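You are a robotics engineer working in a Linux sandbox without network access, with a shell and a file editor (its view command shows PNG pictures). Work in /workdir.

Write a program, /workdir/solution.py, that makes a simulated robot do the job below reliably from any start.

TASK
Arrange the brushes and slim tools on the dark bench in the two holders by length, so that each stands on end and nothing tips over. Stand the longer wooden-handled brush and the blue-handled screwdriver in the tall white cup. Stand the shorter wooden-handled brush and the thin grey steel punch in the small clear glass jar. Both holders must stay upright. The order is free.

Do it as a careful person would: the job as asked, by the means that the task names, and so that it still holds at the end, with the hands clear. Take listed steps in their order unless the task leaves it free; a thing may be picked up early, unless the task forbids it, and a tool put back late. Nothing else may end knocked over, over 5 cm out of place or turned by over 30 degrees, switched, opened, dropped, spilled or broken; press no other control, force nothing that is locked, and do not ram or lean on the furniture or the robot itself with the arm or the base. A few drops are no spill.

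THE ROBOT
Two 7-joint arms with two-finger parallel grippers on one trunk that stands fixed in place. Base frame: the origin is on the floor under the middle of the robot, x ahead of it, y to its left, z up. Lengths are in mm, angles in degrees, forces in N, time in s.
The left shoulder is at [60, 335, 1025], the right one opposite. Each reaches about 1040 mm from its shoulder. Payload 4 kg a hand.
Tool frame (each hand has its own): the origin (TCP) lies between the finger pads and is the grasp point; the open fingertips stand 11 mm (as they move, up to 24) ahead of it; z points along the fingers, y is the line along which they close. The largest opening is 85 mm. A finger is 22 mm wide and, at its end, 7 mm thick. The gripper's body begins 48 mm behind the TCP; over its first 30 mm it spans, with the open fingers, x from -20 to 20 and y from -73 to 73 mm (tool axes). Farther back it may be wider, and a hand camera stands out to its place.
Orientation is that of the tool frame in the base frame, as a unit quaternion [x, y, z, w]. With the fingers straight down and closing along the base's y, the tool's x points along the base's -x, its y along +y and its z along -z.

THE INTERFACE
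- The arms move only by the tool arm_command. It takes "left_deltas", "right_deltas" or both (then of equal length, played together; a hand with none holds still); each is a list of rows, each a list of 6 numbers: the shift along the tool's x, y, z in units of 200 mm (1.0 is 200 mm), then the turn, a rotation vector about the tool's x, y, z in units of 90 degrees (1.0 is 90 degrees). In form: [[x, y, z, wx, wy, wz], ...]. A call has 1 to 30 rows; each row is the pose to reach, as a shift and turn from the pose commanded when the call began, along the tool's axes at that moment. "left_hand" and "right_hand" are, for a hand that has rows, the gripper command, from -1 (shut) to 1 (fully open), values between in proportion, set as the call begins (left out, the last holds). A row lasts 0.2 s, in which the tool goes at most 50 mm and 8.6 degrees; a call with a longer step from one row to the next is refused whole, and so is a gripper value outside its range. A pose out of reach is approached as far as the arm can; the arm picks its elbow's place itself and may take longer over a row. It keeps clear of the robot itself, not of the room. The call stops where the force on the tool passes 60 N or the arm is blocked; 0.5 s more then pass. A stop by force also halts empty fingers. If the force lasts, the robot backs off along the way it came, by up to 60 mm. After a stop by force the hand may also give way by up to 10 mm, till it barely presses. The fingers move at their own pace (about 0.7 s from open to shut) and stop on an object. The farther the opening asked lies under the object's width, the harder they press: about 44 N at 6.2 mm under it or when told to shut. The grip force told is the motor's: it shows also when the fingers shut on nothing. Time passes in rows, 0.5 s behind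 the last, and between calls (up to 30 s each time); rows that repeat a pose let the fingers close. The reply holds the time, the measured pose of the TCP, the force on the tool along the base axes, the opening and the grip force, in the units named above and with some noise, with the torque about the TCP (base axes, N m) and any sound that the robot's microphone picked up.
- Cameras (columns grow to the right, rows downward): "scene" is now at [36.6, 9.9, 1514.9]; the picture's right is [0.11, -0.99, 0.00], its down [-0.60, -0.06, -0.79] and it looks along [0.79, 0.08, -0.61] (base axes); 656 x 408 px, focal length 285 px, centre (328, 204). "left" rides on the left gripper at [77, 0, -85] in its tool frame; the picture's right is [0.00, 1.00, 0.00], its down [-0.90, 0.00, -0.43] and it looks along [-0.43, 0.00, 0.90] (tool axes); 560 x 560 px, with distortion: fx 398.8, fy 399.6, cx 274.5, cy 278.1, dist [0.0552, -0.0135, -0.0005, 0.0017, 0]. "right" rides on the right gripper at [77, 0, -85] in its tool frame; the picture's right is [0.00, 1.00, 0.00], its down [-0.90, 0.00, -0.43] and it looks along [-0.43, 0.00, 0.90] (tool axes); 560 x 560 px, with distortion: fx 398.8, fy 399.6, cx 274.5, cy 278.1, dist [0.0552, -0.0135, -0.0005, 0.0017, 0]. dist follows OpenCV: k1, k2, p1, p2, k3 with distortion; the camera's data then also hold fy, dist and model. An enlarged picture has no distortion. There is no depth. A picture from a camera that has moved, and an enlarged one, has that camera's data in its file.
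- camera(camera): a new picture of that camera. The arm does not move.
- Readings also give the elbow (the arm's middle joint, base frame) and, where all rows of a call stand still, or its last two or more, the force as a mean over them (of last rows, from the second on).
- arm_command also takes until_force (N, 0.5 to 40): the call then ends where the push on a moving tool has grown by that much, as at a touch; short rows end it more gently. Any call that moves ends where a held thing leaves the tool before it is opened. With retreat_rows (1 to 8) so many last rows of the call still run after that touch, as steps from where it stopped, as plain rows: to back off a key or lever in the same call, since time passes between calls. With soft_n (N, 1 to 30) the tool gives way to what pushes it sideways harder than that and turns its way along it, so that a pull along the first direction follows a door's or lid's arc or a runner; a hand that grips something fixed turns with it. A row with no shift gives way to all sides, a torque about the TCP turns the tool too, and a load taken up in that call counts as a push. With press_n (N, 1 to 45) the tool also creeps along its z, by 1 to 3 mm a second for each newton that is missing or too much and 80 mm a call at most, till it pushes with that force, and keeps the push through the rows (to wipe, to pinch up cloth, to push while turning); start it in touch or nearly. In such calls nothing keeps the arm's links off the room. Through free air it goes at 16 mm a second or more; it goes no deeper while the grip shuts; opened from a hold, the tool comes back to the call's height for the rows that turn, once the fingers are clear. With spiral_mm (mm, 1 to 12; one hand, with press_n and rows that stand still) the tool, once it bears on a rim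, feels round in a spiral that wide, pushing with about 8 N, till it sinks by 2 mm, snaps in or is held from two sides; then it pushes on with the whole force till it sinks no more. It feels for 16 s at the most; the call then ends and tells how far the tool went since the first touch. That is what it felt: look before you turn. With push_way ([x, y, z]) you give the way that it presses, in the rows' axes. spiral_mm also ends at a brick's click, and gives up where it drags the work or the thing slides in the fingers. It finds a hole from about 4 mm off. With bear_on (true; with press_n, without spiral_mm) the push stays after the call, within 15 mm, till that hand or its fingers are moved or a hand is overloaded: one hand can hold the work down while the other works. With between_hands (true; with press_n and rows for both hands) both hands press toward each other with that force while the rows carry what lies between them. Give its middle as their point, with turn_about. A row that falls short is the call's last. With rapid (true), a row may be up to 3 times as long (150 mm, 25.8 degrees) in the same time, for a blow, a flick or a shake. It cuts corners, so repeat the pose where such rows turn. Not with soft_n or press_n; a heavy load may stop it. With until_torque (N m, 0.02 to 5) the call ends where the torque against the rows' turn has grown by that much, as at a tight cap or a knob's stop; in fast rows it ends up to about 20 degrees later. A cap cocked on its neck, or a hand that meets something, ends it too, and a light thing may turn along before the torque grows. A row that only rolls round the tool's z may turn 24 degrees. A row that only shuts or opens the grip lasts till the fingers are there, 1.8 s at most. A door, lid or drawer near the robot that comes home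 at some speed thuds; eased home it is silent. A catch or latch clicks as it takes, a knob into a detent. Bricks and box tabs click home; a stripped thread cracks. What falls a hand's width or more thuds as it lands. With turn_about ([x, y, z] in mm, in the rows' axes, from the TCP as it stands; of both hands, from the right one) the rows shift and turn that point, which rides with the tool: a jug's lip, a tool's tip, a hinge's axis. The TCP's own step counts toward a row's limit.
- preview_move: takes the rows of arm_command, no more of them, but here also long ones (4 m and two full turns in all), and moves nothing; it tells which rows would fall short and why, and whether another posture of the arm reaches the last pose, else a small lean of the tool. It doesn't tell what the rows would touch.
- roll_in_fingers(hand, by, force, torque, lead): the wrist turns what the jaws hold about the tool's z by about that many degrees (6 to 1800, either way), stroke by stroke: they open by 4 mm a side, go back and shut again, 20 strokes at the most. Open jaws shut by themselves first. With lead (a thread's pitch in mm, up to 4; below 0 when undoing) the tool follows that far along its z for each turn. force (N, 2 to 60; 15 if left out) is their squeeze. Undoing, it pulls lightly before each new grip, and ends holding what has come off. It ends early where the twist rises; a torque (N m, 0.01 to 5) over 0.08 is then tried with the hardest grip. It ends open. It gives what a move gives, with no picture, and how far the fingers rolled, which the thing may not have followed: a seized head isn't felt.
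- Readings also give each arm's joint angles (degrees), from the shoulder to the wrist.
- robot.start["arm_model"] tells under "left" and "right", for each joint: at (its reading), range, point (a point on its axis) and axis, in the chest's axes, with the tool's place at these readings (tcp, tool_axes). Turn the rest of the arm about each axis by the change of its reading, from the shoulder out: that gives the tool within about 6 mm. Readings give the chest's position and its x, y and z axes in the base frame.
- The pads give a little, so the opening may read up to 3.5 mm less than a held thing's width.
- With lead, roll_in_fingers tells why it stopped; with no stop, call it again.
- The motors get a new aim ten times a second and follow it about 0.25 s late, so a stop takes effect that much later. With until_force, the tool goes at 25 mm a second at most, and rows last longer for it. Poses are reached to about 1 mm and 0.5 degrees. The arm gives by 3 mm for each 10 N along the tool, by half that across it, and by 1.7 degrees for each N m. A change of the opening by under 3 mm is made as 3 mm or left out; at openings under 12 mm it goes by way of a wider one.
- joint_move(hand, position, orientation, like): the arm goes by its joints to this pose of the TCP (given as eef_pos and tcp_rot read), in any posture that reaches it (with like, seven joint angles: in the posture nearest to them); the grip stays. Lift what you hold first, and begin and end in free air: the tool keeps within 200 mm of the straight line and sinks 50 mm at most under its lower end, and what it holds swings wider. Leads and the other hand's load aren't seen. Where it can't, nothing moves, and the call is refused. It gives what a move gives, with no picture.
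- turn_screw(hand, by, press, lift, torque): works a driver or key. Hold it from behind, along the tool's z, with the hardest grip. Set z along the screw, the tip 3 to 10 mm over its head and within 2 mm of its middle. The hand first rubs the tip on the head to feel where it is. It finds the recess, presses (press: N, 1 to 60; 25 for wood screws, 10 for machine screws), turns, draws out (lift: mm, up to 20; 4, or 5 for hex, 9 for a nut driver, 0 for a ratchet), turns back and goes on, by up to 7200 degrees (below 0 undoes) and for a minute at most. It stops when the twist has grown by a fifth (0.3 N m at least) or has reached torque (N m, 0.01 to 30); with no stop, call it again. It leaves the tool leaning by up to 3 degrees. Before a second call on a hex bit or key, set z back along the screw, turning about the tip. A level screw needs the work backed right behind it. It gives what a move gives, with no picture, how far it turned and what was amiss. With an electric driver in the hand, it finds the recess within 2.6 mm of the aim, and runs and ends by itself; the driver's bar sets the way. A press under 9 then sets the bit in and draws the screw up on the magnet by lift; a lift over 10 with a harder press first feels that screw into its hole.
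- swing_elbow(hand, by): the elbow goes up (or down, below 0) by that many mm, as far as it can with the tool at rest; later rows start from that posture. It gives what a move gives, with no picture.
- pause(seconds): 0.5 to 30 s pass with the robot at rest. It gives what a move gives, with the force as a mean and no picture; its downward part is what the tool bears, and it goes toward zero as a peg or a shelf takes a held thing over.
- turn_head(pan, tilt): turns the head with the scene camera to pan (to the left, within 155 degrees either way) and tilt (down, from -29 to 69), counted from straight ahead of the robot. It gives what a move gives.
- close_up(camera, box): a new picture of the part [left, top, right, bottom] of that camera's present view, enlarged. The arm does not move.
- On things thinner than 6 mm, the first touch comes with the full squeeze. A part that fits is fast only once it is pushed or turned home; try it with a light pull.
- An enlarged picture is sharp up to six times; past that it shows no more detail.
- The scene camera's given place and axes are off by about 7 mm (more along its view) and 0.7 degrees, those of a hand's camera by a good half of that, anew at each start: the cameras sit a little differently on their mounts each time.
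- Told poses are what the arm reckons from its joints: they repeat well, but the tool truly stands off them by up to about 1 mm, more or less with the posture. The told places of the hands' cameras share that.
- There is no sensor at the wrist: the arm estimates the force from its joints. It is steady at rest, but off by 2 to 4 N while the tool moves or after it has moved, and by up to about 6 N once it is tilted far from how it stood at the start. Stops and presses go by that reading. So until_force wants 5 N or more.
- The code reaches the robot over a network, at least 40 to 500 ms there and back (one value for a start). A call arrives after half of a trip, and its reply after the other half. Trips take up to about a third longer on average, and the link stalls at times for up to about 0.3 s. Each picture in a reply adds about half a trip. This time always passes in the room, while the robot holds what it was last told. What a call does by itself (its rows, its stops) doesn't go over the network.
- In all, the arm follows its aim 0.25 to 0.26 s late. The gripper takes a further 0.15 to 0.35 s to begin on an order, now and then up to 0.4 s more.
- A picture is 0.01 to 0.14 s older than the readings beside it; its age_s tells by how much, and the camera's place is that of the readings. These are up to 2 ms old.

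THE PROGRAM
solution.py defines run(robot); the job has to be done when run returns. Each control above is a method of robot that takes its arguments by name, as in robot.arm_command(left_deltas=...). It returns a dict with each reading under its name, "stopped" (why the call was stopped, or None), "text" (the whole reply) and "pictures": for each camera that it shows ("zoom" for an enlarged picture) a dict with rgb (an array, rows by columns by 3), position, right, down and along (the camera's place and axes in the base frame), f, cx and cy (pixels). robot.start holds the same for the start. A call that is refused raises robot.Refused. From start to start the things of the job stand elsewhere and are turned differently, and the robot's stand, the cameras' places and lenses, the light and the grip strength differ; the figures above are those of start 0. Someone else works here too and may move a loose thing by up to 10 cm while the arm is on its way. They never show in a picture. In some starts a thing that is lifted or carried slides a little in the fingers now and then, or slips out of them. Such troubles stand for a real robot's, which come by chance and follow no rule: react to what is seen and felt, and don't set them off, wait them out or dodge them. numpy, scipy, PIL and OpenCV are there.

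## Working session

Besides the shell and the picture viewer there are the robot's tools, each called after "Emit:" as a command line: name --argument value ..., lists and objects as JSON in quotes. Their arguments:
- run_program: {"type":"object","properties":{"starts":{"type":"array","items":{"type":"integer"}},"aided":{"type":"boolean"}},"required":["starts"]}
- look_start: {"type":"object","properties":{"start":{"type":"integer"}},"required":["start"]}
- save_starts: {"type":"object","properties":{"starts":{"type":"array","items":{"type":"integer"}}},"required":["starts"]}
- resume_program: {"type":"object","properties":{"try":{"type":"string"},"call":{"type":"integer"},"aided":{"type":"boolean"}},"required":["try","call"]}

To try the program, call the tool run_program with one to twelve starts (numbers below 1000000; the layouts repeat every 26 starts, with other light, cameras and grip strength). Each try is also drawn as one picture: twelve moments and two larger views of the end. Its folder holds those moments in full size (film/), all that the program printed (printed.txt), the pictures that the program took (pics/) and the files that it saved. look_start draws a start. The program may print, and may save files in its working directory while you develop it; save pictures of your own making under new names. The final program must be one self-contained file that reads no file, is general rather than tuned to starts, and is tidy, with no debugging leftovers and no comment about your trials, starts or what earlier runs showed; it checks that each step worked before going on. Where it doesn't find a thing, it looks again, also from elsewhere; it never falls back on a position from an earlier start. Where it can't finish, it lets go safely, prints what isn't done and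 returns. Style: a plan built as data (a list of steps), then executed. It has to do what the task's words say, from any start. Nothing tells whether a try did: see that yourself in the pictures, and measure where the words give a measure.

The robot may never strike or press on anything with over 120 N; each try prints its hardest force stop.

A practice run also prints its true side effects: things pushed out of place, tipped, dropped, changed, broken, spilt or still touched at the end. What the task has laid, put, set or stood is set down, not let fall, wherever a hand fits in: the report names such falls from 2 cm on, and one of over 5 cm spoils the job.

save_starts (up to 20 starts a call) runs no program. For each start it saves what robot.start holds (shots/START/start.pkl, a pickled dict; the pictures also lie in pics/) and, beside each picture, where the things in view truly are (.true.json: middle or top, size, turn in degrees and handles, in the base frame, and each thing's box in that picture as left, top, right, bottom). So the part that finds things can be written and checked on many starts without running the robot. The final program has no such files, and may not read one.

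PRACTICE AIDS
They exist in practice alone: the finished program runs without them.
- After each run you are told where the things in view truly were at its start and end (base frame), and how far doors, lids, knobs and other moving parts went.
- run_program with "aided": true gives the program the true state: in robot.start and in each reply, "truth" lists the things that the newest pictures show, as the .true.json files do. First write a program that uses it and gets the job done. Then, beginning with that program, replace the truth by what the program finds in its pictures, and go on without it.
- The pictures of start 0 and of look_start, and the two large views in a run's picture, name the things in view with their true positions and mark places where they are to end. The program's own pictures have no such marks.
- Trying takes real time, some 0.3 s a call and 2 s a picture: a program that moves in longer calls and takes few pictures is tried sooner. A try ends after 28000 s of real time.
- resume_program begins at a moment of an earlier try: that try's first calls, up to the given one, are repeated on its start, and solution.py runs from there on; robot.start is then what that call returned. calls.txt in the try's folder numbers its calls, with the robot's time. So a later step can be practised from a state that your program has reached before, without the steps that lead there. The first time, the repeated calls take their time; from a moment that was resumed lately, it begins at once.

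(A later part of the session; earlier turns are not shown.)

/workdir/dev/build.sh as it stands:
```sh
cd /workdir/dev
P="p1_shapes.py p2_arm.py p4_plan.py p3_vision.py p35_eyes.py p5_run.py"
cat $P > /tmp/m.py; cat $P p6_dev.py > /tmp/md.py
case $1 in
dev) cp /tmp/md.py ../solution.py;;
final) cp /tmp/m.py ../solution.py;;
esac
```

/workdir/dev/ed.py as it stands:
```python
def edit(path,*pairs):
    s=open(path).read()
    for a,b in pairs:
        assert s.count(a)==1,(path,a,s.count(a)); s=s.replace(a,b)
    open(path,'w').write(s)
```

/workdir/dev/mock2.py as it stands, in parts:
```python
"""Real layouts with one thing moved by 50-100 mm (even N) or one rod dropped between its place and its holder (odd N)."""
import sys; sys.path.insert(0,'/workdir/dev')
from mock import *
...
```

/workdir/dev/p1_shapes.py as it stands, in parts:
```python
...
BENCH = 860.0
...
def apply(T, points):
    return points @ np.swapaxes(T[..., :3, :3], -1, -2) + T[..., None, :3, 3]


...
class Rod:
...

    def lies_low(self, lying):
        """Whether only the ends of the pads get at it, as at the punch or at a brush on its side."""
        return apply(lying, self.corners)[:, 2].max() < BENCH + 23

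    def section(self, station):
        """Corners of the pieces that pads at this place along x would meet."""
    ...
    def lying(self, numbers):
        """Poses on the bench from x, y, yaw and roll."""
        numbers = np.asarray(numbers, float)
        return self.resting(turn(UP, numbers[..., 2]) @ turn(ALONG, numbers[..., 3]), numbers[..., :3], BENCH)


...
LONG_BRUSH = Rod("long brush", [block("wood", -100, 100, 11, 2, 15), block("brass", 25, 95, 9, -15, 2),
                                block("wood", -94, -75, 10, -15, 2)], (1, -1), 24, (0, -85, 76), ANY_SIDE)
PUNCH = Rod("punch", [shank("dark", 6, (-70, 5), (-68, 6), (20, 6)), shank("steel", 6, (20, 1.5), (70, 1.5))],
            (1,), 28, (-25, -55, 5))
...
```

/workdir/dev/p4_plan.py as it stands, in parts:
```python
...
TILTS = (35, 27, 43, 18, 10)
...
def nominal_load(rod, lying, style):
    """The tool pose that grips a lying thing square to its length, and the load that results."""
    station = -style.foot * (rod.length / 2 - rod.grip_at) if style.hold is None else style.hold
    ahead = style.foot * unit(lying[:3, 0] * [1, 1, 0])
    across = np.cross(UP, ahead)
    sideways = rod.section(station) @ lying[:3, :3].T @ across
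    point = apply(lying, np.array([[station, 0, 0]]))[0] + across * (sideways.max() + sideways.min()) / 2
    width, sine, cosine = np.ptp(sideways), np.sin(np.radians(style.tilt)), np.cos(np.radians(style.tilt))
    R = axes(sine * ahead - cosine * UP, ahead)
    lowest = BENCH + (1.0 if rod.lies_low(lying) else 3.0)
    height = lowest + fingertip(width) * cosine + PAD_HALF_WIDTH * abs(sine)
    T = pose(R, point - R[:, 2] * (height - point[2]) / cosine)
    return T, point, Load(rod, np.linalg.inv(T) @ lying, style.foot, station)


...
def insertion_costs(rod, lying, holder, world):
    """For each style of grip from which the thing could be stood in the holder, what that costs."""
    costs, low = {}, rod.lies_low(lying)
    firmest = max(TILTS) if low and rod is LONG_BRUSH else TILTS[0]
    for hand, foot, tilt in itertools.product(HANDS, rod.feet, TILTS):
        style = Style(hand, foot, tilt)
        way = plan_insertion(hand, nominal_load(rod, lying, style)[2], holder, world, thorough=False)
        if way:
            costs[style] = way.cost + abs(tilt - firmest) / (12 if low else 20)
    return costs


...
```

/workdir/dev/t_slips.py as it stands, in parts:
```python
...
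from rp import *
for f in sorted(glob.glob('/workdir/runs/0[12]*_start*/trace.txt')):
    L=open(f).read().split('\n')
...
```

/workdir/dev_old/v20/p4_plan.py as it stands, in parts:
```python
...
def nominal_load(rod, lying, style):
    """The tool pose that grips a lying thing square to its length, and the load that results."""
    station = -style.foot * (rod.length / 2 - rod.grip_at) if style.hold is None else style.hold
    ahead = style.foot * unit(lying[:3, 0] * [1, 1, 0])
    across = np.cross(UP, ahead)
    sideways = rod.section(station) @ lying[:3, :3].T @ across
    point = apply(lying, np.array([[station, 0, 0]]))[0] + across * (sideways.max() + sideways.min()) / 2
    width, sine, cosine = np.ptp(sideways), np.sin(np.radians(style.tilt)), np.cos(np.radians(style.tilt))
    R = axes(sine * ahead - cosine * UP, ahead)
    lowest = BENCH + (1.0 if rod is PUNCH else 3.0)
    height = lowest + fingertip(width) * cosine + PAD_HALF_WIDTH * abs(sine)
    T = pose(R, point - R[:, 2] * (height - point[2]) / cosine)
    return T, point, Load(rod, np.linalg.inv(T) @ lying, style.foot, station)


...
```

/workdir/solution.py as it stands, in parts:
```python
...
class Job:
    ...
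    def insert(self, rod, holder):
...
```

Emit:
run_program --starts '[87,89]' --aided true

```text
start 87: the program ran to its end; ended at 577 s after 217 calls; force stops 0; side effects: none; picture: runs/025_start87/film.png
truly, at the start (base frame, mm): paste brush middle [652.0, 11.0, 872.0], turned -136.0 degrees; catch jar middle [828.0, 81.0, 905.0], turned 170.0 degrees; pin punch middle [518.0, 105.0, 865.0], turned 101.0 degrees; brass brush middle [700.0, -378.0, 875.0], turned 65.0 degrees; condensate cup middle [934.0, -162.0, 935.0], turned 169.0 degrees; screwdriver middle [505.0, -224.0, 872.0], turned -87.0 degrees
truly, at the end (base frame, mm): paste brush middle [652.0, 11.0, 872.0], turned -136.0 degrees; catch jar middle [828.0, 81.0, 905.0], turned 170.0 degrees; pin punch middle [518.0, 105.0, 865.0], turned 101.0 degrees; brass brush middle [640.0, -431.0, 871.0], turned 90.0 degrees; condensate cup middle [934.0, -162.0, 935.0], turned 169.0 degrees; screwdriver middle [505.0, -224.0, 872.0], turned -87.0 degrees
[50 t128] tipped 60 0.0
[62 t161] -1 27 None held 5.9 up -0.0 30.1
[83 t217] 1 27 None held -5.0 up 0.0 30.1
[105 t274] -1 35 None held 5.2 up -0.0 30.1
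[126 t330] 1 35 None held -0.1 up 0.0 30.1
[148 t390] -1 18 None held 4.3 up 0.0 30.1
[169 t446] 1 18 None held -4.6 up -0.0 30.1
[191 t504] -1 43 None held -0.4 up -0.0 30.1
[212 t562] 1 43 None held -0.1 up -0.0 30.1
cpu 74 calls 217 sim 577.2

start 89: the program ran to its end; ended at 520 s after 248 calls; force stops 0; side effects: none; picture: runs/025_start89/film.png
truly, at the start (base frame, mm): paste brush middle [540.0, 120.0, 872.0], turned 16.0 degrees; catch jar middle [809.0, 115.0, 905.0], turned -153.0 degrees; pin punch middle [806.0, 404.0, 865.0], turned -102.0 degrees; brass brush middle [635.0, -436.0, 875.0], turned -155.0 degrees; condensate cup middle [806.0, -190.0, 935.0], turned 2.0 degrees; screwdriver middle [656.0, -92.0, 872.0], turned -86.0 degrees
truly, at the end (base frame, mm): paste brush middle [540.0, 120.0, 872.0], turned 16.0 degrees; catch jar middle [809.0, 115.0, 905.0], turned -153.0 degrees; pin punch middle [806.0, 404.0, 865.0], turned -102.0 degrees; brass brush middle [640.0, -430.0, 871.0], turned -90.0 degrees; condensate cup middle [806.0, -190.0, 935.0], turned 2.0 degrees; screwdriver middle [656.0, -92.0, 872.0], turned -86.0 degrees
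[48 t98] tipped 60 1.0
[75 t155] tipped 70 -0.0
[88 t182] -1 27 None held 3.5 up 0.0 30.0
[110 t228] 1 27 None held 0.5 up -0.0 30.0
[132 t274] -1 35 None held 0.9 up -0.0 30.0
[154 t320] 1 35 None held 0.4 up 0.0 30.0
[175 t365] -1 18 None held 5.0 up -0.0 30.0
[197 t411] 1 18 None held -5.0 up -0.0 30.0
[219 t459] -1 43 None held -0.3 up 0.0 30.0
[242 t507] 1 43 None held 0.3 up -0.0 30.0
cpu 76 calls 248 sim 519.8
```

```bash
cd /workdir/dev; cat > /tmp/e6.py <<'EOF'
import sys; sys.path.insert(0,'/workdir/dev')
from ed import edit
edit('/workdir/dev/p1_shapes.py',
('''    def lies_low(self, lying):
        """Whether only the ends of the pads get at it, as at the punch or at a brush on its side."""
        return apply(lying, self.corners)[:, 2].max() < BENCH + 23

''',''))
edit('/workdir/dev/p4_plan.py',
('(1.0 if rod.lies_low(lying) else 3.0)','(1.0 if rod is PUNCH else 3.0)'),
('''    costs, low = {}, rod.lies_low(lying)
    firmest = max(TILTS) if low and rod is LONG_BRUSH else TILTS[0]
''','''    costs, on_its_side = {}, rod is LONG_BRUSH and abs(lying[2, 2]) < 0.5
    firmest = max(TILTS) if on_its_side else TILTS[0]
'''),
('(12 if low else 20)','(12 if rod is PUNCH or on_its_side else 20)'))
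EOF
python /tmp/e6.py; sh build.sh dev
export OMP_NUM_THREADS=1; (python mock2.py $(seq 200 225) > /tmp/ma.txt 2>&1 &) ; timeout 560 python mock2.py $(seq 226 251) > /tmp/mb.txt 2>&1; grep -c Done /tmp/ma.txt /tmp/mb.txt; grep -v "^Done\|^---\|sim " /tmp/ma.txt /tmp/mb.txt | uniq -c
```

```text
/tmp/ma.txt:24
/tmp/mb.txt:26
      8 /tmp/ma.txt:fetch 'punch' 'jar': no grip on the punch serves to stand it in the jar
      1 /tmp/ma.txt:Not done: the punch was not seen to stand in the jar
```

Emit:
run_program --starts '[105,106,107,108,109,110,111,112,113,114,115,116]' --aided true

```text
start 105: the program ran to its end; ended at 865 s after 344 calls; force stops 0; side effects: none; picture: runs/026_start105/film.png
truly, at the start (base frame, mm): paste brush middle [506.0, 182.0, 872.0], turned 52.0 degrees; catch jar middle [768.0, -40.0, 905.0], turned 105.0 degrees; brass brush middle [535.0, -380.0, 875.0], turned 72.0 degrees; condensate cup middle [840.0, -198.0, 935.0], turned 173.0 degrees; screwdriver middle [548.0, -231.0, 872.0], turned 0.0 degrees
truly, at the end (base frame, mm): paste brush middle [773.0, -37.0, 930.0], turned -140.0 degrees; catch jar middle [769.0, -40.0, 905.0], turned 106.0 degrees; pin punch middle [762.0, -26.0, 933.0], turned -54.0 degrees; brass brush middle [865.0, -216.0, 960.0], turned 146.0 degrees; condensate cup middle [840.0, -199.0, 935.0], turned 173.0 degrees; screwdriver middle [825.0, -184.0, 954.0], turned -39.0 degrees
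[42 t98] insert 'short brush' 'jar': the short brush slipped out of the fingers
[65 t153] fetch 'short brush' 'jar': the short brush slipped out of the fingers
[83 t197] fetch 'short brush' 'jar': the short brush slipped out of the fingers
[182 t452] fetch 'short brush' 'jar': the short brush does not lie as the grip was planned
[243 t604] insert 'punch' 'jar': the jar seems to have moved
[260 t651] insert 'punch' 'jar': the left hand was stopped: stopped in row 12 (left hand): the force on the tool changed by as much as was asked; the commanded pose now lies on the row's line, as far along as the tool got
[263 t658] insert 'punch' 'jar': the punch cannot be stood in the jar from this grip
[344 t865] Done: all four stand in their holders.
cpu 139 calls 344 sim 864.6

start 106: the program ran to its end; ended at 555 s after 234 calls; force stops 0; side effects: none; picture: runs/026_start106/film.png
truly, at the start (base frame, mm): paste brush middle [604.0, 350.0, 872.0], turned -81.0 degrees; catch jar middle [895.0, 270.0, 905.0], turned -112.0 degrees; pin punch middle [738.0, 479.0, 865.0], turned -8.0 degrees; brass brush middle [745.0, -203.0, 875.0], turned -14.0 degrees; condensate cup middle [562.0, -71.0, 935.0], turned 5.0 degrees; screwdriver middle [648.0, 71.0, 872.0], turned 94.0 degrees
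truly, at the end (base frame, mm): paste brush middle [899.0, 279.0, 929.0], turned -118.0 degrees; catch jar middle [895.0, 270.0, 905.0], turned -112.0 degrees; pin punch middle [882.0, 259.0, 934.0], turned 27.0 degrees; brass brush middle [569.0, -43.0, 960.0], turned -102.0 degrees; condensate cup middle [562.0, -71.0, 935.0], turned 5.0 degrees; screwdriver middle [556.0, -94.0, 954.0], turned 77.0 degrees
[234 t555] Done: all four stand in their holders.
cpu 99 calls 234 sim 554.9

start 107: the program ran to its end; ended at 606 s after 253 calls; force stops 0; side effects: none; picture: runs/026_start107/film.png
truly, at the start (base frame, mm): paste brush middle [605.0, 371.0, 872.0], turned 73.0 degrees; catch jar middle [681.0, 372.0, 905.0], turned 38.0 degrees; pin punch middle [479.0, 384.0, 865.0], turned 151.0 degrees; brass brush middle [673.0, -178.0, 875.0], turned 13.0 degrees; condensate cup middle [885.0, -138.0, 935.0], turned -154.0 degrees; screwdriver middle [637.0, 241.0, 872.0], turned -23.0 degrees
truly, at the end (base frame, mm): paste brush middle [675.0, 373.0, 930.0], turned -19.0 degrees; catch jar middle [682.0, 371.0, 905.0], turned 38.0 degrees; pin punch middle [676.0, 356.0, 934.0], turned 62.0 degrees; brass brush middle [912.0, -151.0, 960.0], turned 153.0 degrees; condensate cup middle [885.0, -138.0, 935.0], turned -154.0 degrees; screwdriver middle [866.0, -125.0, 954.0], turned -40.0 degrees
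[36 t86] fetch 'short brush' 'jar': the short brush slipped out of the fingers
[61 t155] fetch 'short brush' 'jar': the short brush slipped out of the fingers
[253 t606] Done: all four stand in their holders.
cpu 110 calls 253 sim 606.1

start 108: the program ran to its end; ended at 528 s after 217 calls; force stops 0; side effects: none; picture: runs/026_start108/film.png
truly, at the start (base frame, mm): paste brush middle [521.0, 305.0, 872.0], turned 33.0 degrees; catch jar middle [585.0, 195.0, 905.0], turned 60.0 degrees; pin punch middle [808.0, 379.0, 865.0], turned -99.0 degrees; brass brush middle [673.0, -114.0, 875.0], turned 108.0 degrees; condensate cup middle [767.0, 194.0, 935.0], turned -54.0 degrees; screwdriver middle [552.0, 20.0, 872.0], turned 3.0 degrees
truly, at the end (base frame, mm): paste brush middle [590.0, 183.0, 930.0], turned 108.0 degrees; catch jar middle [584.0, 195.0, 905.0], turned 60.0 degrees; pin punch middle [578.0, 193.0, 928.0], turned 31.0 degrees; brass brush middle [781.0, 179.0, 964.0], turned -41.0 degrees; condensate cup middle [767.0, 193.0, 935.0], turned -53.0 degrees; screwdriver middle [752.0, 210.0, 954.0], turned -34.0 degrees
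[217 t528] Done: all four stand in their holders.
cpu 104 calls 217 sim 528.3

start 109: the program ran to its end; ended at 456 s after 189 calls; force stops 0; side effects: none; picture: runs/026_start109/film.png
truly, at the start (base frame, mm): paste brush middle [477.0, 87.0, 872.0], turned -1.0 degrees; catch jar middle [503.0, 183.0, 905.0], turned 78.0 degrees; pin punch middle [506.0, 346.0, 865.0], turned -32.0 degrees; brass brush middle [680.0, -354.0, 875.0], turned -83.0 degrees; condensate cup middle [695.0, -9.0, 935.0], turned 136.0 degrees; screwdriver middle [449.0, -186.0, 872.0], turned 108.0 degrees
truly, at the end (base frame, mm): paste brush middle [514.0, 183.0, 929.0], turned 166.0 degrees; catch jar middle [503.0, 183.0, 905.0], turned 79.0 degrees; pin punch middle [488.0, 187.0, 933.0], turned -42.0 degrees; brass brush middle [705.0, 15.0, 959.0], turned -109.0 degrees; condensate cup middle [695.0, -9.0, 935.0], turned 136.0 degrees; screwdriver middle [670.0, -8.0, 954.0], turned -14.0 degrees
[189 t456] Done: all four stand in their holders.
cpu 80 calls 189 sim 456.0

start 110: the program ran to its end; ended at 594 s after 260 calls; force stops 0; side effects: none; picture: runs/026_start110/film.png
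truly, at the start (base frame, mm): paste brush middle [585.0, 106.0, 872.0], turned -147.0 degrees; catch jar middle [836.0, -143.0, 905.0], turned -57.0 degrees; pin punch middle [514.0, 282.0, 865.0], turned -64.0 degrees; brass brush middle [747.0, -442.0, 875.0], turned 112.0 degrees; condensate cup middle [962.0, -292.0, 935.0], turned -127.0 degrees; screwdriver middle [497.0, -167.0, 872.0], turned 67.0 degrees
truly, at the end (base frame, mm): paste brush middle [846.0, -157.0, 928.0], turned -34.0 degrees; catch jar middle [836.0, -143.0, 905.0], turned -57.0 degrees; pin punch middle [840.0, -133.0, 929.0], turned -59.0 degrees; brass brush middle [971.0, -310.0, 964.0], turned -78.0 degrees; condensate cup middle [963.0, -291.0, 935.0], turned -126.0 degrees; screwdriver middle [981.0, -277.0, 954.0], turned -166.0 degrees
[36 t77] fetch 'short brush' 'jar': the short brush does not lie as the grip was planned
[53 t117] fetch 'short brush' 'jar': the short brush slipped out of the fingers
[72 t157] fetch 'short brush' 'jar': the short brush slipped out of the fingers
[260 t594] Done: all four stand in their holders.
cpu 103 calls 260 sim 594.3

start 111: the program ran to its end; ended at 460 s after 188 calls; force stops 0; side effects: none; picture: runs/026_start111/film.png
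truly, at the start (base frame, mm): paste brush middle [376.0, 391.0, 872.0], turned 49.0 degrees; catch jar middle [306.0, 590.0, 905.0], turned -173.0 degrees; pin punch middle [342.0, 891.0, 865.0], turned 12.0 degrees; brass brush middle [704.0, 435.0, 875.0], turned -91.0 degrees; condensate cup middle [618.0, 599.0, 935.0], turned 81.0 degrees; screwdriver middle [510.0, 513.0, 872.0], turned -26.0 degrees
truly, at the end (base frame, mm): paste brush middle [316.0, 595.0, 929.0], turned 25.0 degrees; catch jar middle [306.0, 590.0, 905.0], turned -173.0 degrees; pin punch middle [291.0, 588.0, 934.0], turned -13.0 degrees; brass brush middle [638.0, 597.0, 964.0], turned -14.0 degrees; condensate cup middle [618.0, 599.0, 935.0], turned 81.0 degrees; screwdriver middle [597.0, 611.0, 954.0], turned -33.0 degrees
[188 t460] Done: all four stand in their holders.
cpu 90 calls 188 sim 459.5

start 112: the program ran to its end; ended at 524 s after 225 calls; force stops 0; side effects: none; picture: runs/026_start112/film.png
truly, at the start (base frame, mm): paste brush middle [677.0, 112.0, 872.0], turned -130.0 degrees; catch jar middle [754.0, -92.0, 905.0], turned -11.0 degrees; pin punch middle [765.0, 224.0, 865.0], turned -107.0 degrees; brass brush middle [867.0, -414.0, 875.0], turned -145.0 degrees; condensate cup middle [625.0, -54.0, 935.0], turned 179.0 degrees; screwdriver middle [634.0, -296.0, 872.0], turned 27.0 degrees
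truly, at the end (base frame, mm): paste brush middle [771.0, -90.0, 928.0], turned 9.0 degrees; catch jar middle [754.0, -92.0, 905.0], turned -12.0 degrees; pin punch middle [744.0, -91.0, 929.0], turned 38.0 degrees; brass brush middle [644.0, -56.0, 964.0], turned 1.0 degrees; condensate cup middle [625.0, -54.0, 935.0], turned 179.0 degrees; screwdriver middle [603.0, -50.0, 954.0], turned -18.0 degrees
[225 t524] Done: all four stand in their holders.
cpu 97 calls 225 sim 523.6

start 113: the program ran to its end; ended at 619 s after 251 calls; force stops 0; side effects: none; picture: runs/026_start113/film.png
truly, at the start (base frame, mm): paste brush middle [652.0, 11.0, 872.0], turned -136.0 degrees; catch jar middle [828.0, 81.0, 905.0], turned 170.0 degrees; pin punch middle [518.0, 105.0, 865.0], turned 101.0 degrees; brass brush middle [700.0, -378.0, 875.0], turned 65.0 degrees; condensate cup middle [934.0, -162.0, 935.0], turned 169.0 degrees; screwdriver middle [505.0, -224.0, 872.0], turned -87.0 degrees
truly, at the end (base frame, mm): paste brush middle [836.0, 94.0, 927.0], turned 29.0 degrees; catch jar middle [828.0, 81.0, 905.0], turned 170.0 degrees; pin punch middle [829.0, 72.0, 928.0], turned 54.0 degrees; brass brush middle [954.0, -151.0, 958.0], turned -157.0 degrees; condensate cup middle [934.0, -163.0, 935.0], turned 170.0 degrees; screwdriver middle [930.0, -182.0, 953.0], turned 52.0 degrees
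[34 t80] fetch 'short brush' 'jar': the short brush does not lie as the grip was planned
[140 t335] insert 'long brush' 'cup': the long brush cannot be stood in the cup from this grip
[251 t619] Done: all four stand in their holders.
cpu 98 calls 251 sim 619.4

start 114: the program ran to its end; ended at 487 s after 210 calls; force stops 0; side effects: none; picture: runs/026_start114/film.png
truly, at the start (base frame, mm): paste brush middle [493.0, 243.0, 872.0], turned 76.0 degrees; catch jar middle [969.0, 139.0, 905.0], turned 46.0 degrees; pin punch middle [592.0, 384.0, 865.0], turned 135.0 degrees; brass brush middle [559.0, -262.0, 875.0], turned 29.0 degrees; condensate cup middle [864.0, -129.0, 935.0], turned -70.0 degrees; screwdriver middle [678.0, 77.0, 872.0], turned -114.0 degrees
truly, at the end (base frame, mm): paste brush middle [972.0, 153.0, 929.0], turned -73.0 degrees; catch jar middle [969.0, 139.0, 905.0], turned 45.0 degrees; pin punch middle [962.0, 134.0, 928.0], turned 10.0 degrees; brass brush middle [889.0, -116.0, 959.0], turned -147.0 degrees; condensate cup middle [864.0, -129.0, 935.0], turned -70.0 degrees; screwdriver middle [860.0, -106.0, 954.0], turned -143.0 degrees
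[210 t487] Done: all four stand in their holders.
cpu 76 calls 210 sim 487.4

start 115: the program ran to its end; ended at 586 s after 238 calls; force stops 0; side effects: none; picture: runs/026_start115/film.png
truly, at the start (base frame, mm): paste brush middle [540.0, 120.0, 872.0], turned 16.0 degrees; catch jar middle [809.0, 115.0, 905.0], turned -153.0 degrees; pin punch middle [806.0, 404.0, 865.0], turned -102.0 degrees; brass brush middle [635.0, -436.0, 875.0], turned -155.0 degrees; condensate cup middle [806.0, -190.0, 935.0], turned 2.0 degrees; screwdriver middle [656.0, -92.0, 872.0], turned -86.0 degrees
truly, at the end (base frame, mm): paste brush middle [812.0, 105.0, 929.0], turned 104.0 degrees; catch jar middle [808.0, 115.0, 905.0], turned -152.0 degrees; pin punch middle [802.0, 129.0, 934.0], turned -68.0 degrees; brass brush middle [823.0, -200.0, 964.0], turned -44.0 degrees; condensate cup middle [806.0, -190.0, 935.0], turned 2.0 degrees; screwdriver middle [795.0, -171.0, 954.0], turned -64.0 degrees
[238 t586] Done: all four stand in their holders.
cpu 99 calls 238 sim 586.0

start 116: the program ran to its end; ended at 745 s after 295 calls; force stops 0; side effects: none; picture: runs/026_start116/film.png
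truly, at the start (base frame, mm): paste brush middle [513.0, 179.0, 872.0], turned 104.0 degrees; catch jar middle [811.0, 22.0, 905.0], turned -82.0 degrees; pin punch middle [625.0, 212.0, 865.0], turned 166.0 degrees; brass brush middle [614.0, -213.0, 875.0], turned 105.0 degrees; condensate cup middle [577.0, -25.0, 935.0], turned -29.0 degrees; screwdriver middle [461.0, -171.0, 872.0], turned -98.0 degrees
truly, at the end (base frame, mm): paste brush middle [808.0, 19.0, 930.0], turned 17.0 degrees; catch jar middle [814.0, 22.0, 905.0], turned -82.0 degrees; pin punch middle [812.0, 39.0, 934.0], turned -84.0 degrees; brass brush middle [587.0, 2.0, 960.0], turned -107.0 degrees; condensate cup middle [577.0, -25.0, 935.0], turned -28.0 degrees; screwdriver middle [572.0, -49.0, 954.0], turned 73.0 degrees
[42 t102] fetch 'short brush' 'jar': the short brush slipped out of the fingers
[118 t301] fetch 'punch' 'jar': the punch slipped out of the fingers
[202 t513] fetch 'long brush' 'cup': the long brush slipped out of the fingers
[295 t745] Done: all four stand in their holders.
cpu 141 calls 295 sim 745.1
```

```bash
cd /workdir; cd dev; sed -i "s#glob.glob('/workdir/runs/0\[12\]\*_start\*/trace.txt')#glob.glob('/workdir/runs/'+sys.argv[1]+'*_start*/trace.txt')#" t_slips.py; OMP_NUM_THREADS=1 python t_slips.py 026; cd ..; for f in runs/026_*/trace.txt; do grep -H -B4 "slipped out" $f | grep "^[^ ]*[0-9]* t[0-9]" | cut -c1-190 | sed 's/runs\///; s/\/trace.txt//; s/q\[[^]]*\]//'; done
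```

```text
026_start105 42 short brush joint h 135 mid [632. 163.] travel 139 along -2 side 139 z 867.0 tilt 90 hand='left', foot=1, tilt=35, skew=0, hold=None)
026_start105 65 short brush arm_c h 77 mid [578. 259.] travel 52 along -50 side 15 z 867.0 tilt 90 hand='right', foot=1, tilt=35, skew=0, hold=None)
026_start105 83 short brush arm_c h 111 mid [609. 260.] travel 37 along -22 side 29 z 867.0 tilt 90 hand='right', foot=1, tilt=27, skew=0, hold=None)
026_start107 36 short brush arm_c h 40 mid [597. 370.] travel 5 along -2 side 5 z 872.0 tilt 0 hand='left', foot=-1, tilt=35, skew=0, hold=None)
026_start107 61 short brush arm_c h 40 mid [602. 371.] travel 14 along -8 side -12 z 867.0 tilt 90 hand='left', foot=1, tilt=35, skew=0, hold=None)
026_start110 53 short brush arm_c h 40 mid [591.  51.] travel 1 along -1 side -1 z 872.0 tilt 0 hand='right', foot=-1, tilt=35, skew=0, hold=None)
026_start110 72 short brush arm_c h 129 mid [656.  50.] travel 17 along 17 side -4 z 872.0 tilt 0 hand='right', foot=-1, tilt=27, skew=0, hold=None)
026_start116 42 short brush arm_c h 41 mid [512. 179.] travel 55 along 2 side 55 z 867.0 tilt 90 hand='left', foot=-1, tilt=35, skew=0, hold=None)
026_start116 118 punch arm_c h 7 mid [620. 214.] travel 5 along -4 side 2 z 865.0 tilt 0 hand='left', foot=1, tilt=10, skew=0, hold=None)
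026_start116 202 long brush arm_c h 43 mid [ 614. -213.] travel 16 along -16 side 0 z 875.0 tilt 0 hand='right', foot=1, tilt=35, skew=0, hold=None)
026_start105-42 t97.6 joint l [590.6, 120.5, 1019.2]  dq30 w0.0 F[-0.6, -0.4, 0.8] ['heard: thud', 'stopped (left hand): the held thing left th
026_start105-62 t147.4 arm_c r [473.3, 242.6, 888.9]  rows5 w42.3 F[-1.0, 0.8, 1.7] 
026_start105-63 t149.2 arm_c r [473.4, 242.7, 889.3]  rows3 w24.1 F[-1.0, 0.9, 1.8] 
026_start105-64 t151.2 arm_c r [472.9, 242.7, 928.8]  rows6 w24.1 F[-1.1, -0.2, -1.4] 
026_start105-65 t152.9 arm_c r [519.6, 242.9, 971.1]  rows7 w0.0 F[0.2, -1.0, 0.7] ['stopped in row 3 (right hand): the held thing left the tool
026_start105-80 t191.3 arm_c r [476.4, 231.6, 889.4]  rows5 w42.0 F[-0.3, -1.3, 2.7] 
026_start105-81 t193.1 arm_c r [476.4, 231.7, 889.8]  rows3 w24.1 F[-0.2, -1.1, 3.0] 
026_start105-82 t194.9 arm_c r [476.4, 231.4, 929.8]  rows5 w24.1 F[1.0, -0.7, -1.6] 
026_start105-83 t196.6 arm_c r [559.5, 231.3, 1006.3]  rows7 w0.0 F[0.2, -0.3, 2.2] ['stopped in row 6 (right hand): the held thing left the too
026_start107-33 t80.7 arm_c l [621.7, 427.3, 895.4]  rows8 w34.3 F[-1.3, -1.5, 0.2] 
026_start107-34 t82.3 arm_c l [622.2, 427.3, 889.3]  rows5 w34.3 F[-1.9, 0.5, -0.1] 
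026_start107-35 t83.8 arm_c l [622.2, 427.3, 889.4]  rows3 w16.0 F[-1.7, 0.4, -0.1] 
026_start107-36 t85.5 arm_c l [614.2, 426.8, 929.7]  rows6 w0.0 F[0.8, -1.2, 2.1] ['stopped in row 6 (left hand): the held thing left the tool
026_start107-58 t149.2 arm_c l [584.9, 313.6, 894.8]  rows8 w29.9 F[-2.9, -0.6, 1.8] 
026_start107-59 t150.6 arm_c l [584.9, 313.9, 888.9]  rows4 w29.9 F[-1.3, -1.4, -0.4] 
026_start107-60 t152.8 arm_c l [585.0, 313.8, 889.0]  rows3 w12.1 F[-1.4, -1.4, -0.4] 
026_start107-61 t154.6 arm_c l [584.9, 313.9, 929.3]  rows5 w0.0 F[-1.7, -1.6, 0.5] ['stopped in row 5 (left hand): the held thing left the tool;
026_start110-50 t112.7 arm_c r [543.5, 16.4, 895.1]  rows8 w33.6 F[-1.8, -0.8, -1.8] 
026_start110-51 t114.1 arm_c r [544.2, 16.0, 889.0]  rows4 w33.6 F[-2.6, 1.0, 0.4] 
026_start110-52 t115.9 arm_c r [544.0, 16.0, 889.1]  rows3 w16.0 F[-2.7, 0.9, 0.5] 
026_start110-53 t117.3 arm_c r [543.8, 15.2, 929.4]  rows5 w0.0 F[-0.9, 0.3, -1.2] ['stopped in row 5 (right hand): the held thing left the tool
026_start110-69 t152.0 arm_c r [546.7, 16.6, 889.0]  rows5 w33.9 F[-3.2, -0.2, -1.3] 
026_start110-70 t153.8 arm_c r [546.9, 16.6, 890.3]  rows3 w16.0 F[-1.8, 1.9, -0.3] 
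026_start110-71 t155.6 arm_c r [546.6, 15.8, 929.8]  rows6 w16.0 F[-0.5, 1.6, -0.3] 
026_start110-72 t157.4 arm_c r [612.2, 16.4, 1019.2]  rows6 w0.0 F[-2.7, 0.4, -0.3] ['heard: thud', 'stopped in row 6 (right hand): the held thin
026_start116-39 t97.7 arm_c l [497.4, 236.9, 895.2]  rows8 w34.4 F[0.4, 0.9, 0.5] 
026_start116-40 t99.2 arm_c l [497.7, 236.8, 888.5]  rows4 w34.4 F[0.3, 1.7, -0.3] 
026_start116-41 t100.9 arm_c l [497.8, 236.9, 888.7]  rows3 w16.0 F[0.5, 1.7, 0.1] 
026_start116-42 t102.4 arm_c l [497.0, 236.8, 929.3]  rows5 w0.0 F[1.1, 1.9, -1.9] ['stopped in row 5 (left hand): the held thing left the to
026_start116-115 t293.7 arm_c l [668.0, 200.7, 892.6]  rows8 w30.4 F[-0.5, -0.4, 0.8] 
026_start116-116 t297.9 arm_c l [668.2, 200.5, 884.7]  rows21 w30.4 F[-1.2, -0.5, 2.4] ["stopped in row 17 (left hand): the force on the tool 
026_start116-117 t299.9 arm_c l [668.6, 199.8, 890.7]  rows3 w9.7 F[-2.2, -1.9, 9.0] 
026_start116-118 t300.9 arm_c l [664.0, 201.4, 904.8]  rows6 w0.0 F[1.1, -0.6, -1.5] ['stopped in row 3 (left hand): the held thing left the t
026_start116-199 t507.7 arm_c r [636.6, -294.7, 895.1]  rows8 w40.3 F[1.5, -2.7, 1.6] 
026_start116-200 t509.4 arm_c r [636.9, -294.6, 889.2]  rows5 w40.3 F[2.2, -2.5, 0.4] 
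026_start116-201 t511.3 arm_c r [637.0, -294.6, 889.4]  rows3 w22.1 F[2.2, -2.8, 0.6] 
026_start116-202 t513.2 arm_c r [636.9, -294.9, 929.6]  rows5 w0.0 F[1.7, -2.0, -0.4] ['stopped in row 5 (right hand): the held thing left the
```

```bash
cd /workdir; awk '/^23[0-9] /{p=1} /^27[0-9] /{p=0} p' runs/026_start105/trace.txt | cut -c1-210; echo ======; awk '/^12[0-9] /{p=1} /^15[0-9] /{p=0} p' runs/026_start113/trace.txt | cut -c1-200
```

```text
230 t574.7 arm_c l [731.2, 428.5, 927.3] q[-12, 38, -13, 88, -138, -27, 129] rows6 w12.0 F[0.2, -0.2, -1.4] 
231 t576.9 arm_c l [731.0, 330.0, 1016.9] q[-3, 32, -16, 80, -142, -43, 128] rows7 w12.0 F[0.4, 0.5, 0.7] 
232 --- camera {'camera': 'left'}
      held punch q0.63 [783.6, 350.7, 995.1] yaw21 el-0 up1.0 ERR[-0.4, 1.7, -0.9] dyaw1.2 tilt0 foot moved [-0.3, -0.3, -1.0] 0.3s
== insert punch jar
      insertion (np.float64(2.16), np.float64(2.3)) 0.2s
233 t580.4 joint l [722.1, 168.9, 1021.1] q[21, 36, -10, 74, -134, -53, 120] dq2 w12.0 F[1.2, -1.0, 0.0] 
234 t582.5 joint l [662.9, -1.8, 1052.2] q[46, 40, -3, 68, -125, -64, 111] dq3 w12.0 F[1.6, 0.2, -0.3] 
235 --- camera {'camera': 'left'}
      held punch q0.63 [722.1, 8.3, 1043.3] yaw3 el11 up0.9 ERR[1.1, 1.3, -0.7] dyaw0.9 tilt20 foot moved [0.3, 0.5, 0.1] 0.3s
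      cup q0.18 [749.9, -75.1, 860.0] ERR[-90.1, 123.9] 0.4s
      jar q0.47 [770.3, -39.1, 860.0] ERR[2.3, 0.9] 0.7s
      insertion (np.float64(2.52), np.float64(2.1)) 0.2s
236 t589.0 joint l [687.5, -26.0, 1068.5] q[45, 44, -6, 59, -122, -68, 47] dq1 w12.0 F[0.7, 0.5, -0.5] 
237 t593.5 joint l [708.4, -46.2, 1081.8] q[44, 48, -10, 49, -118, -72, -18] dq1 w12.0 F[0.1, -1.4, -0.2] 
238 t597.8 joint l [724.9, -57.9, 1092.3] q[45, 53, -12, 40, -116, -76, -83] dq2 w12.0 F[-0.1, -1.0, 0.0] 
239 --- camera {'camera': 'left'}
      held punch q0.80 [745.8, -49.8, 1034.8] yaw-68 el-90 up0.0 ERR[0.8, 0.2, -1.2] dyaw-93.3 tilt91 foot moved [-0.3, -1.2, 0.7] 0.3s
      may_be_there True
240 t600.1 arm_c l [766.9, -40.8, 1091.6] q[42, 57, -13, 32, -116, -75, -77] rows4 w12.0 F[1.6, -1.1, 0.2] 
241 --- camera {'camera': 'left'}
      held punch q0.75 [788.0, -32.6, 1034.6] yaw-95 el-90 up0.0 ERR[1.0, 0.4, -0.4] dyaw-119.0 tilt91 foot moved [-0.0, -0.0, -0.0] 0.3s
242 t604.2 arm_c l [766.8, -40.6, 1045.0] q[41, 57, -12, 40, -115, -71, -84] rows13 w12.0 F[1.0, -1.4, -0.1] 
243 --- camera {'camera': 'left'}
      may_be_there False
!!! insert 'punch' 'jar': the jar seems to have moved
== withdraw 
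244 t607.0 arm_c l [766.8, -40.4, 1092.0] q[41, 57, -13, 32, -116, -75, -77] rows7 w12.0 F[0.8, -1.1, -1.2] 
245 t609.2 arm_c l [725.0, -58.0, 1092.4] q[44, 53, -13, 39, -115, -77, -83] rows7 w12.0 F[2.3, 0.1, 0.4] 
== insert punch jar
      insertion (np.float64(1.6), np.float64(2.3)) 0.2s
246 t614.2 joint l [708.5, -38.7, 1093.0] q[42, 49, -16, 48, -115, -75, -18] dq2 w12.0 F[1.7, 0.3, -1.1] 
247 t618.5 joint l [688.2, -20.4, 1093.3] q[41, 44, -14, 55, -119, -73, 48] dq1 w12.0 F[1.5, -0.5, 0.0] 
248 t622.8 joint l [663.5, 0.0, 1092.9] q[40, 39, -14, 63, -121, -71, 115] dq1 w12.0 F[1.1, -0.3, -0.6] 
249 t624.2 joint l [663.6, 0.1, 1052.4] q[40, 40, -13, 68, -119, -67, 109] dq1 w12.0 F[0.9, -0.2, -0.7] 
250 --- camera {'camera': 'left'}
      held punch q0.62 [722.7, 9.9, 1044.6] yaw3 el13 up0.9 ERR[0.7, 0.9, -0.4] dyaw0.2 tilt18 foot moved [2.0, -0.8, -3.3] 0.3s
      jar q0.44 [770.2, -39.4, 860.0] ERR[2.2, 0.6] 0.7s
      insertion (np.float64(1.78), np.float64(2.3)) 0.2s
251 t627.9 joint l [665.9, 4.6, 1091.1] q[39, 39, -14, 64, -120, -71, 114] dq1 w12.0 F[1.5, -0.9, 0.5] 
252 t632.2 joint l [686.2, -10.6, 1090.6] q[39, 40, -15, 65, -116, -66, 47] dq1 w12.0 F[0.9, -1.1, -0.7] 
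253 t636.6 joint l [704.5, -26.3, 1091.1] q[39, 40, -13, 65, -114, -60, -19] dq1 w12.0 F[1.9, -1.2, 1.0] 
254 t640.9 joint l [720.0, -43.3, 1090.6] q[38, 41, -13, 66, -111, -55, -86] dq1 w11.5 F[2.9, -1.1, -0.3] 
255 --- camera {'camera': 'left'}
      held punch q0.73 [742.7, -41.2, 1034.5] yaw-57 el-90 up-0.0 ERR[0.7, -0.2, -0.5] dyaw-63.0 tilt91 foot moved [-0.3, -0.7, 0.6] 0.3s
256 t643.5 arm_c l [764.8, -37.9, 1090.8] q[35, 45, -14, 58, -112, -54, -79] rows5 w10.4 F[1.2, -0.2, -0.7] 
257 --- camera {'camera': 'left'}
      held punch q0.71 [785.9, -34.9, 1033.9] yaw146 el-89 up0.0 ERR[0.9, 0.1, -1.1] dyaw84.4 tilt91 foot moved [1.7, 2.0, -1.9] 0.3s
258 t647.7 arm_c l [764.7, -37.8, 1043.9] q[36, 47, -12, 63, -109, -50, -87] rows13 w10.4 F[1.7, -0.1, 0.7] 
259 --- camera {'camera': 'left'}
260 t651.3 arm_c l [764.6, -38.1, 1014.3] q[37, 48, -10, 66, -105, -48, -93] rows13 w10.4 F[1.5, -0.2, 1.9] ["stopped in row 12 (left hand): the force on the tool changed by as much as was asked; the commanded 
!!! insert 'punch' 'jar': the left hand was stopped: stopped in row 12 (left hand): the force on the tool changed by as much as was asked; the commanded pose now lies on the row's line, as far along as the tool
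== withdraw 
261 t653.1 arm_c l [765.1, -38.3, 1044.0] q[36, 47, -13, 61, -110, -52, -85] rows5 w10.4 F[0.5, -1.2, -0.1] 
262 t655.3 arm_c l [765.4, -38.3, 1091.4] q[35, 46, -15, 56, -113, -56, -78] rows7 w10.4 F[0.8, -1.0, 0.0] 
263 t657.5 arm_c l [720.7, -44.7, 1091.3] q[38, 41, -14, 64, -111, -57, -84] rows7 w10.4 F[1.4, 0.5, 0.4] 
== insert punch jar
      insertion None 0.1s
!!! insert 'punch' 'jar': the punch cannot be stood in the jar from this grip
== withdraw 
== lay punch
264 t660.8 joint l [722.8, -40.1, 1178.9] q[38, 39, -16, 52, -118, -64, -70] dq2 w10.4 F[1.2, -0.8, -0.8] 
265 t663.6 joint l [812.7, -60.0, 1365.1] q[31, 36, -12, 52, -90, -31, -68] dq1 w10.4 F[3.3, -0.2, -1.1] 
266 joint_move REFUSED it found no way there; nothing moved
267 t665.7 joint l [811.0, -80.3, 1415.1] q[27, 35, -11, 53, -76, -14, -66] dq1 w10.4 F[4.4, 0.0, -1.9] 
268 t667.4 joint l [793.3, -100.8, 1421.2] q[22, 34, -13, 53, -63, 0, -61] dq4 w10.4 F[1.0, 1.2, -0.5] 
269 t670.5 joint l [759.2, -56.0, 1315.6] q[17, 31, -7, 53, -33, 34, -62] dq1 w10.4 F[3.2, -0.7, -0.3] 
======
120 t286.8 joint r [667.0, -453.1, 1019.5] q[-26, 44, -2, 53, -26, 84, 92] dq2 w85.1 F[0.2, -0.9, -1.9] 
121 --- camera {'camera': 'right'}
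      long brush q0.92 [700.5, -376.5, 875.0] yaw65 el0 up1.0 ERR[0.5, 1.5, 0.0] dyaw0.3 tilt0 1.3s
122 t290.9 arm_c r [667.1, -453.0, 1019.7] q[-25, 44, -2, 53, -26, 84, 92] rows3 w40.3 F[0.1, -1.0, -1.9] 
123 t292.6 arm_c r [666.2, -452.0, 929.7] q[-26, 47, -3, 64, -26, 71, 98] rows5 w40.3 F[-0.2, 0.5, -2.1] 
124 --- camera {'camera': 'right'}
      long brush q0.89 [700.7, -377.0, 875.0] yaw65 el0 up1.0 ERR[0.7, 1.0, 0.0] dyaw0.4 tilt0 1.5s
125 t296.9 arm_c r [665.8, -452.5, 895.4] q[-26, 49, -4, 66, -27, 67, 100] rows8 w40.3 F[1.1, -0.5, 0.3] 
126 t298.6 arm_c r [666.2, -452.9, 889.8] q[-26, 49, -4, 66, -27, 66, 101] rows5 w40.3 F[0.5, -0.9, 0.1] 
127 t300.5 arm_c r [666.2, -452.9, 890.0] q[-26, 49, -4, 66, -27, 66, 101] rows3 w21.8 F[0.7, -0.8, 0.1] 
128 t302.4 arm_c r [666.2, -452.3, 929.7] q[-26, 47, -4, 63, -26, 71, 98] rows6 w21.8 F[2.2, -0.9, -2.7] 
129 t304.2 arm_c r [665.8, -452.7, 1019.6] q[-26, 43, -2, 53, -26, 84, 92] rows5 w21.8 F[1.1, 0.4, -1.0] 
130 --- camera {'camera': 'right'}
      held long brush q0.73 [700.7, -376.9, 1005.4] yaw66 el0 up1.0 ERR[0.7, 1.1, 1.4] dyaw0.5 tilt0 foot moved [-0.5, -0.4, -0.0] 0.3s
== insert long brush cup
      insertion (np.float64(1.25), np.float64(24.8)) 0.1s
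131 t306.7 joint r [666.4, -459.6, 1060.4] q[-25, 44, 1, 45, -27, 91, 90] dq1 w21.8 F[1.2, -0.1, -1.1] 
132 t310.4 joint r [689.5, -415.3, 996.1] q[-6, 44, 0, 50, 3, 81, 36] dq1 w21.8 F[-0.4, -0.8, -1.2] 
133 t314.1 joint r [749.0, -340.9, 1013.7] q[13, 46, 2, 53, 31, 71, -17] dq2 w21.8 F[-2.1, 0.7, 0.7] 
134 t317.9 joint r [804.4, -163.3, 1088.0] q[32, 47, 2, 56, 61, 62, -72] dq2 w21.8 F[-0.8, -0.2, 0.5] 
135 --- camera {'camera': 'right'}
      held long brush q0.68 [879.3, -192.2, 1114.9] yaw-18 el29 up0.8 ERR[0.3, -0.2, 1.9] dyaw-0.1 tilt32 foot moved [-4.5, 0.7, 6.7] 0.4s
      cup q0.60 [937.2, -161.5, 860.0] ERR[3.2, 0.5] 0.6s
      insertion (np.float64(1.28), np.float64(24.8)) 0.1s
136 t324.3 joint r [833.3, -154.4, 1121.5] q[25, 45, -8, 51, 60, 58, -3] dq1 w21.8 F[0.0, 1.6, 0.6] 
137 t328.8 joint r [857.9, -149.3, 1175.2] q[18, 44, -18, 45, 57, 55, 68] dq1 w21.8 F[0.8, 0.1, 0.0] 
138 t333.2 joint r [877.0, -157.1, 1248.4] q[11, 42, -27, 40, 55, 51, 137] dq1 w21.8 F[1.4, -0.2, -1.3] 
139 t334.6 joint r [877.2, -156.7, 1208.6] q[10, 42, -26, 48, 60, 46, 129] dq1 w21.8 F[-0.4, 0.5, 0.1] 
140 --- camera {'camera': 'right'}
      held long brush q0.69 [902.2, -159.0, 1120.5] yaw-7 el-83 up-0.1 ERR[0.2, 0.0, -0.5] dyaw0.2 tilt97 foot moved [-7.2, -0.4, 20.6] 0.4s
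      may_be_there True
      insertion None 0.0s
!!! insert 'long brush' 'cup': the long brush cannot be stood in the cup from this grip
== withdraw 
== lay long brush
141 t337.8 joint r [881.7, -160.0, 1245.9] q[11, 43, -25, 38, 54, 50, 138] dq1 w21.8 F[1.2, 2.5, -0.5] 
142 t341.7 joint r [827.4, -155.6, 1206.4] q[14, 38, -20, 49, 50, 54, 78] dq3 w21.8 F[0.5, 0.4, 2.3] 
143 t345.7 joint r [767.0, -169.5, 1168.6] q[16, 33, -17, 59, 49, 59, 18] dq2 w21.8 F[-0.1, 0.2, 1.0] 
144 t349.7 joint r [701.5, -196.3, 1134.8] q[18, 28, -14, 70, 48, 62, -44] dq2 w21.8 F[1.3, 0.9, 0.7] 
145 t353.7 joint r [629.4, -234.0, 1106.9] q[19, 23, -14, 80, 47, 68, -105] dq1 w21.8 F[-0.2, 0.1, -0.1] 
146 t356.2 joint r [749.3, -204.7, 958.7] q[23, 43, 1, 71, 37, 49, -73] dq1 w21.8 F[-0.8, 1.3, 0.5] 
147 t359.1 arm_c r [749.1, -204.8, 909.0] q[24, 46, 4, 74, 39, 43, -77] rows11 w21.8 F[0.0, 0.7, -0.2] 
148 t361.1 arm_c r [749.1, -205.1, 894.1] q[24, 47, 4, 75, 39, 41, -79] rows6 w21.8 F[-0.9, 0.4, 1.6] 
149 t364.4 arm_c r [749.2, -204.9, 889.3] q[24, 47, 5, 76, 39, 40, -79] rows28 w21.8 F[-0.3, 1.5, 2.6] ["stopped in row 13 (right hand): the force on the tool changed by as much as was asked; the comm
```

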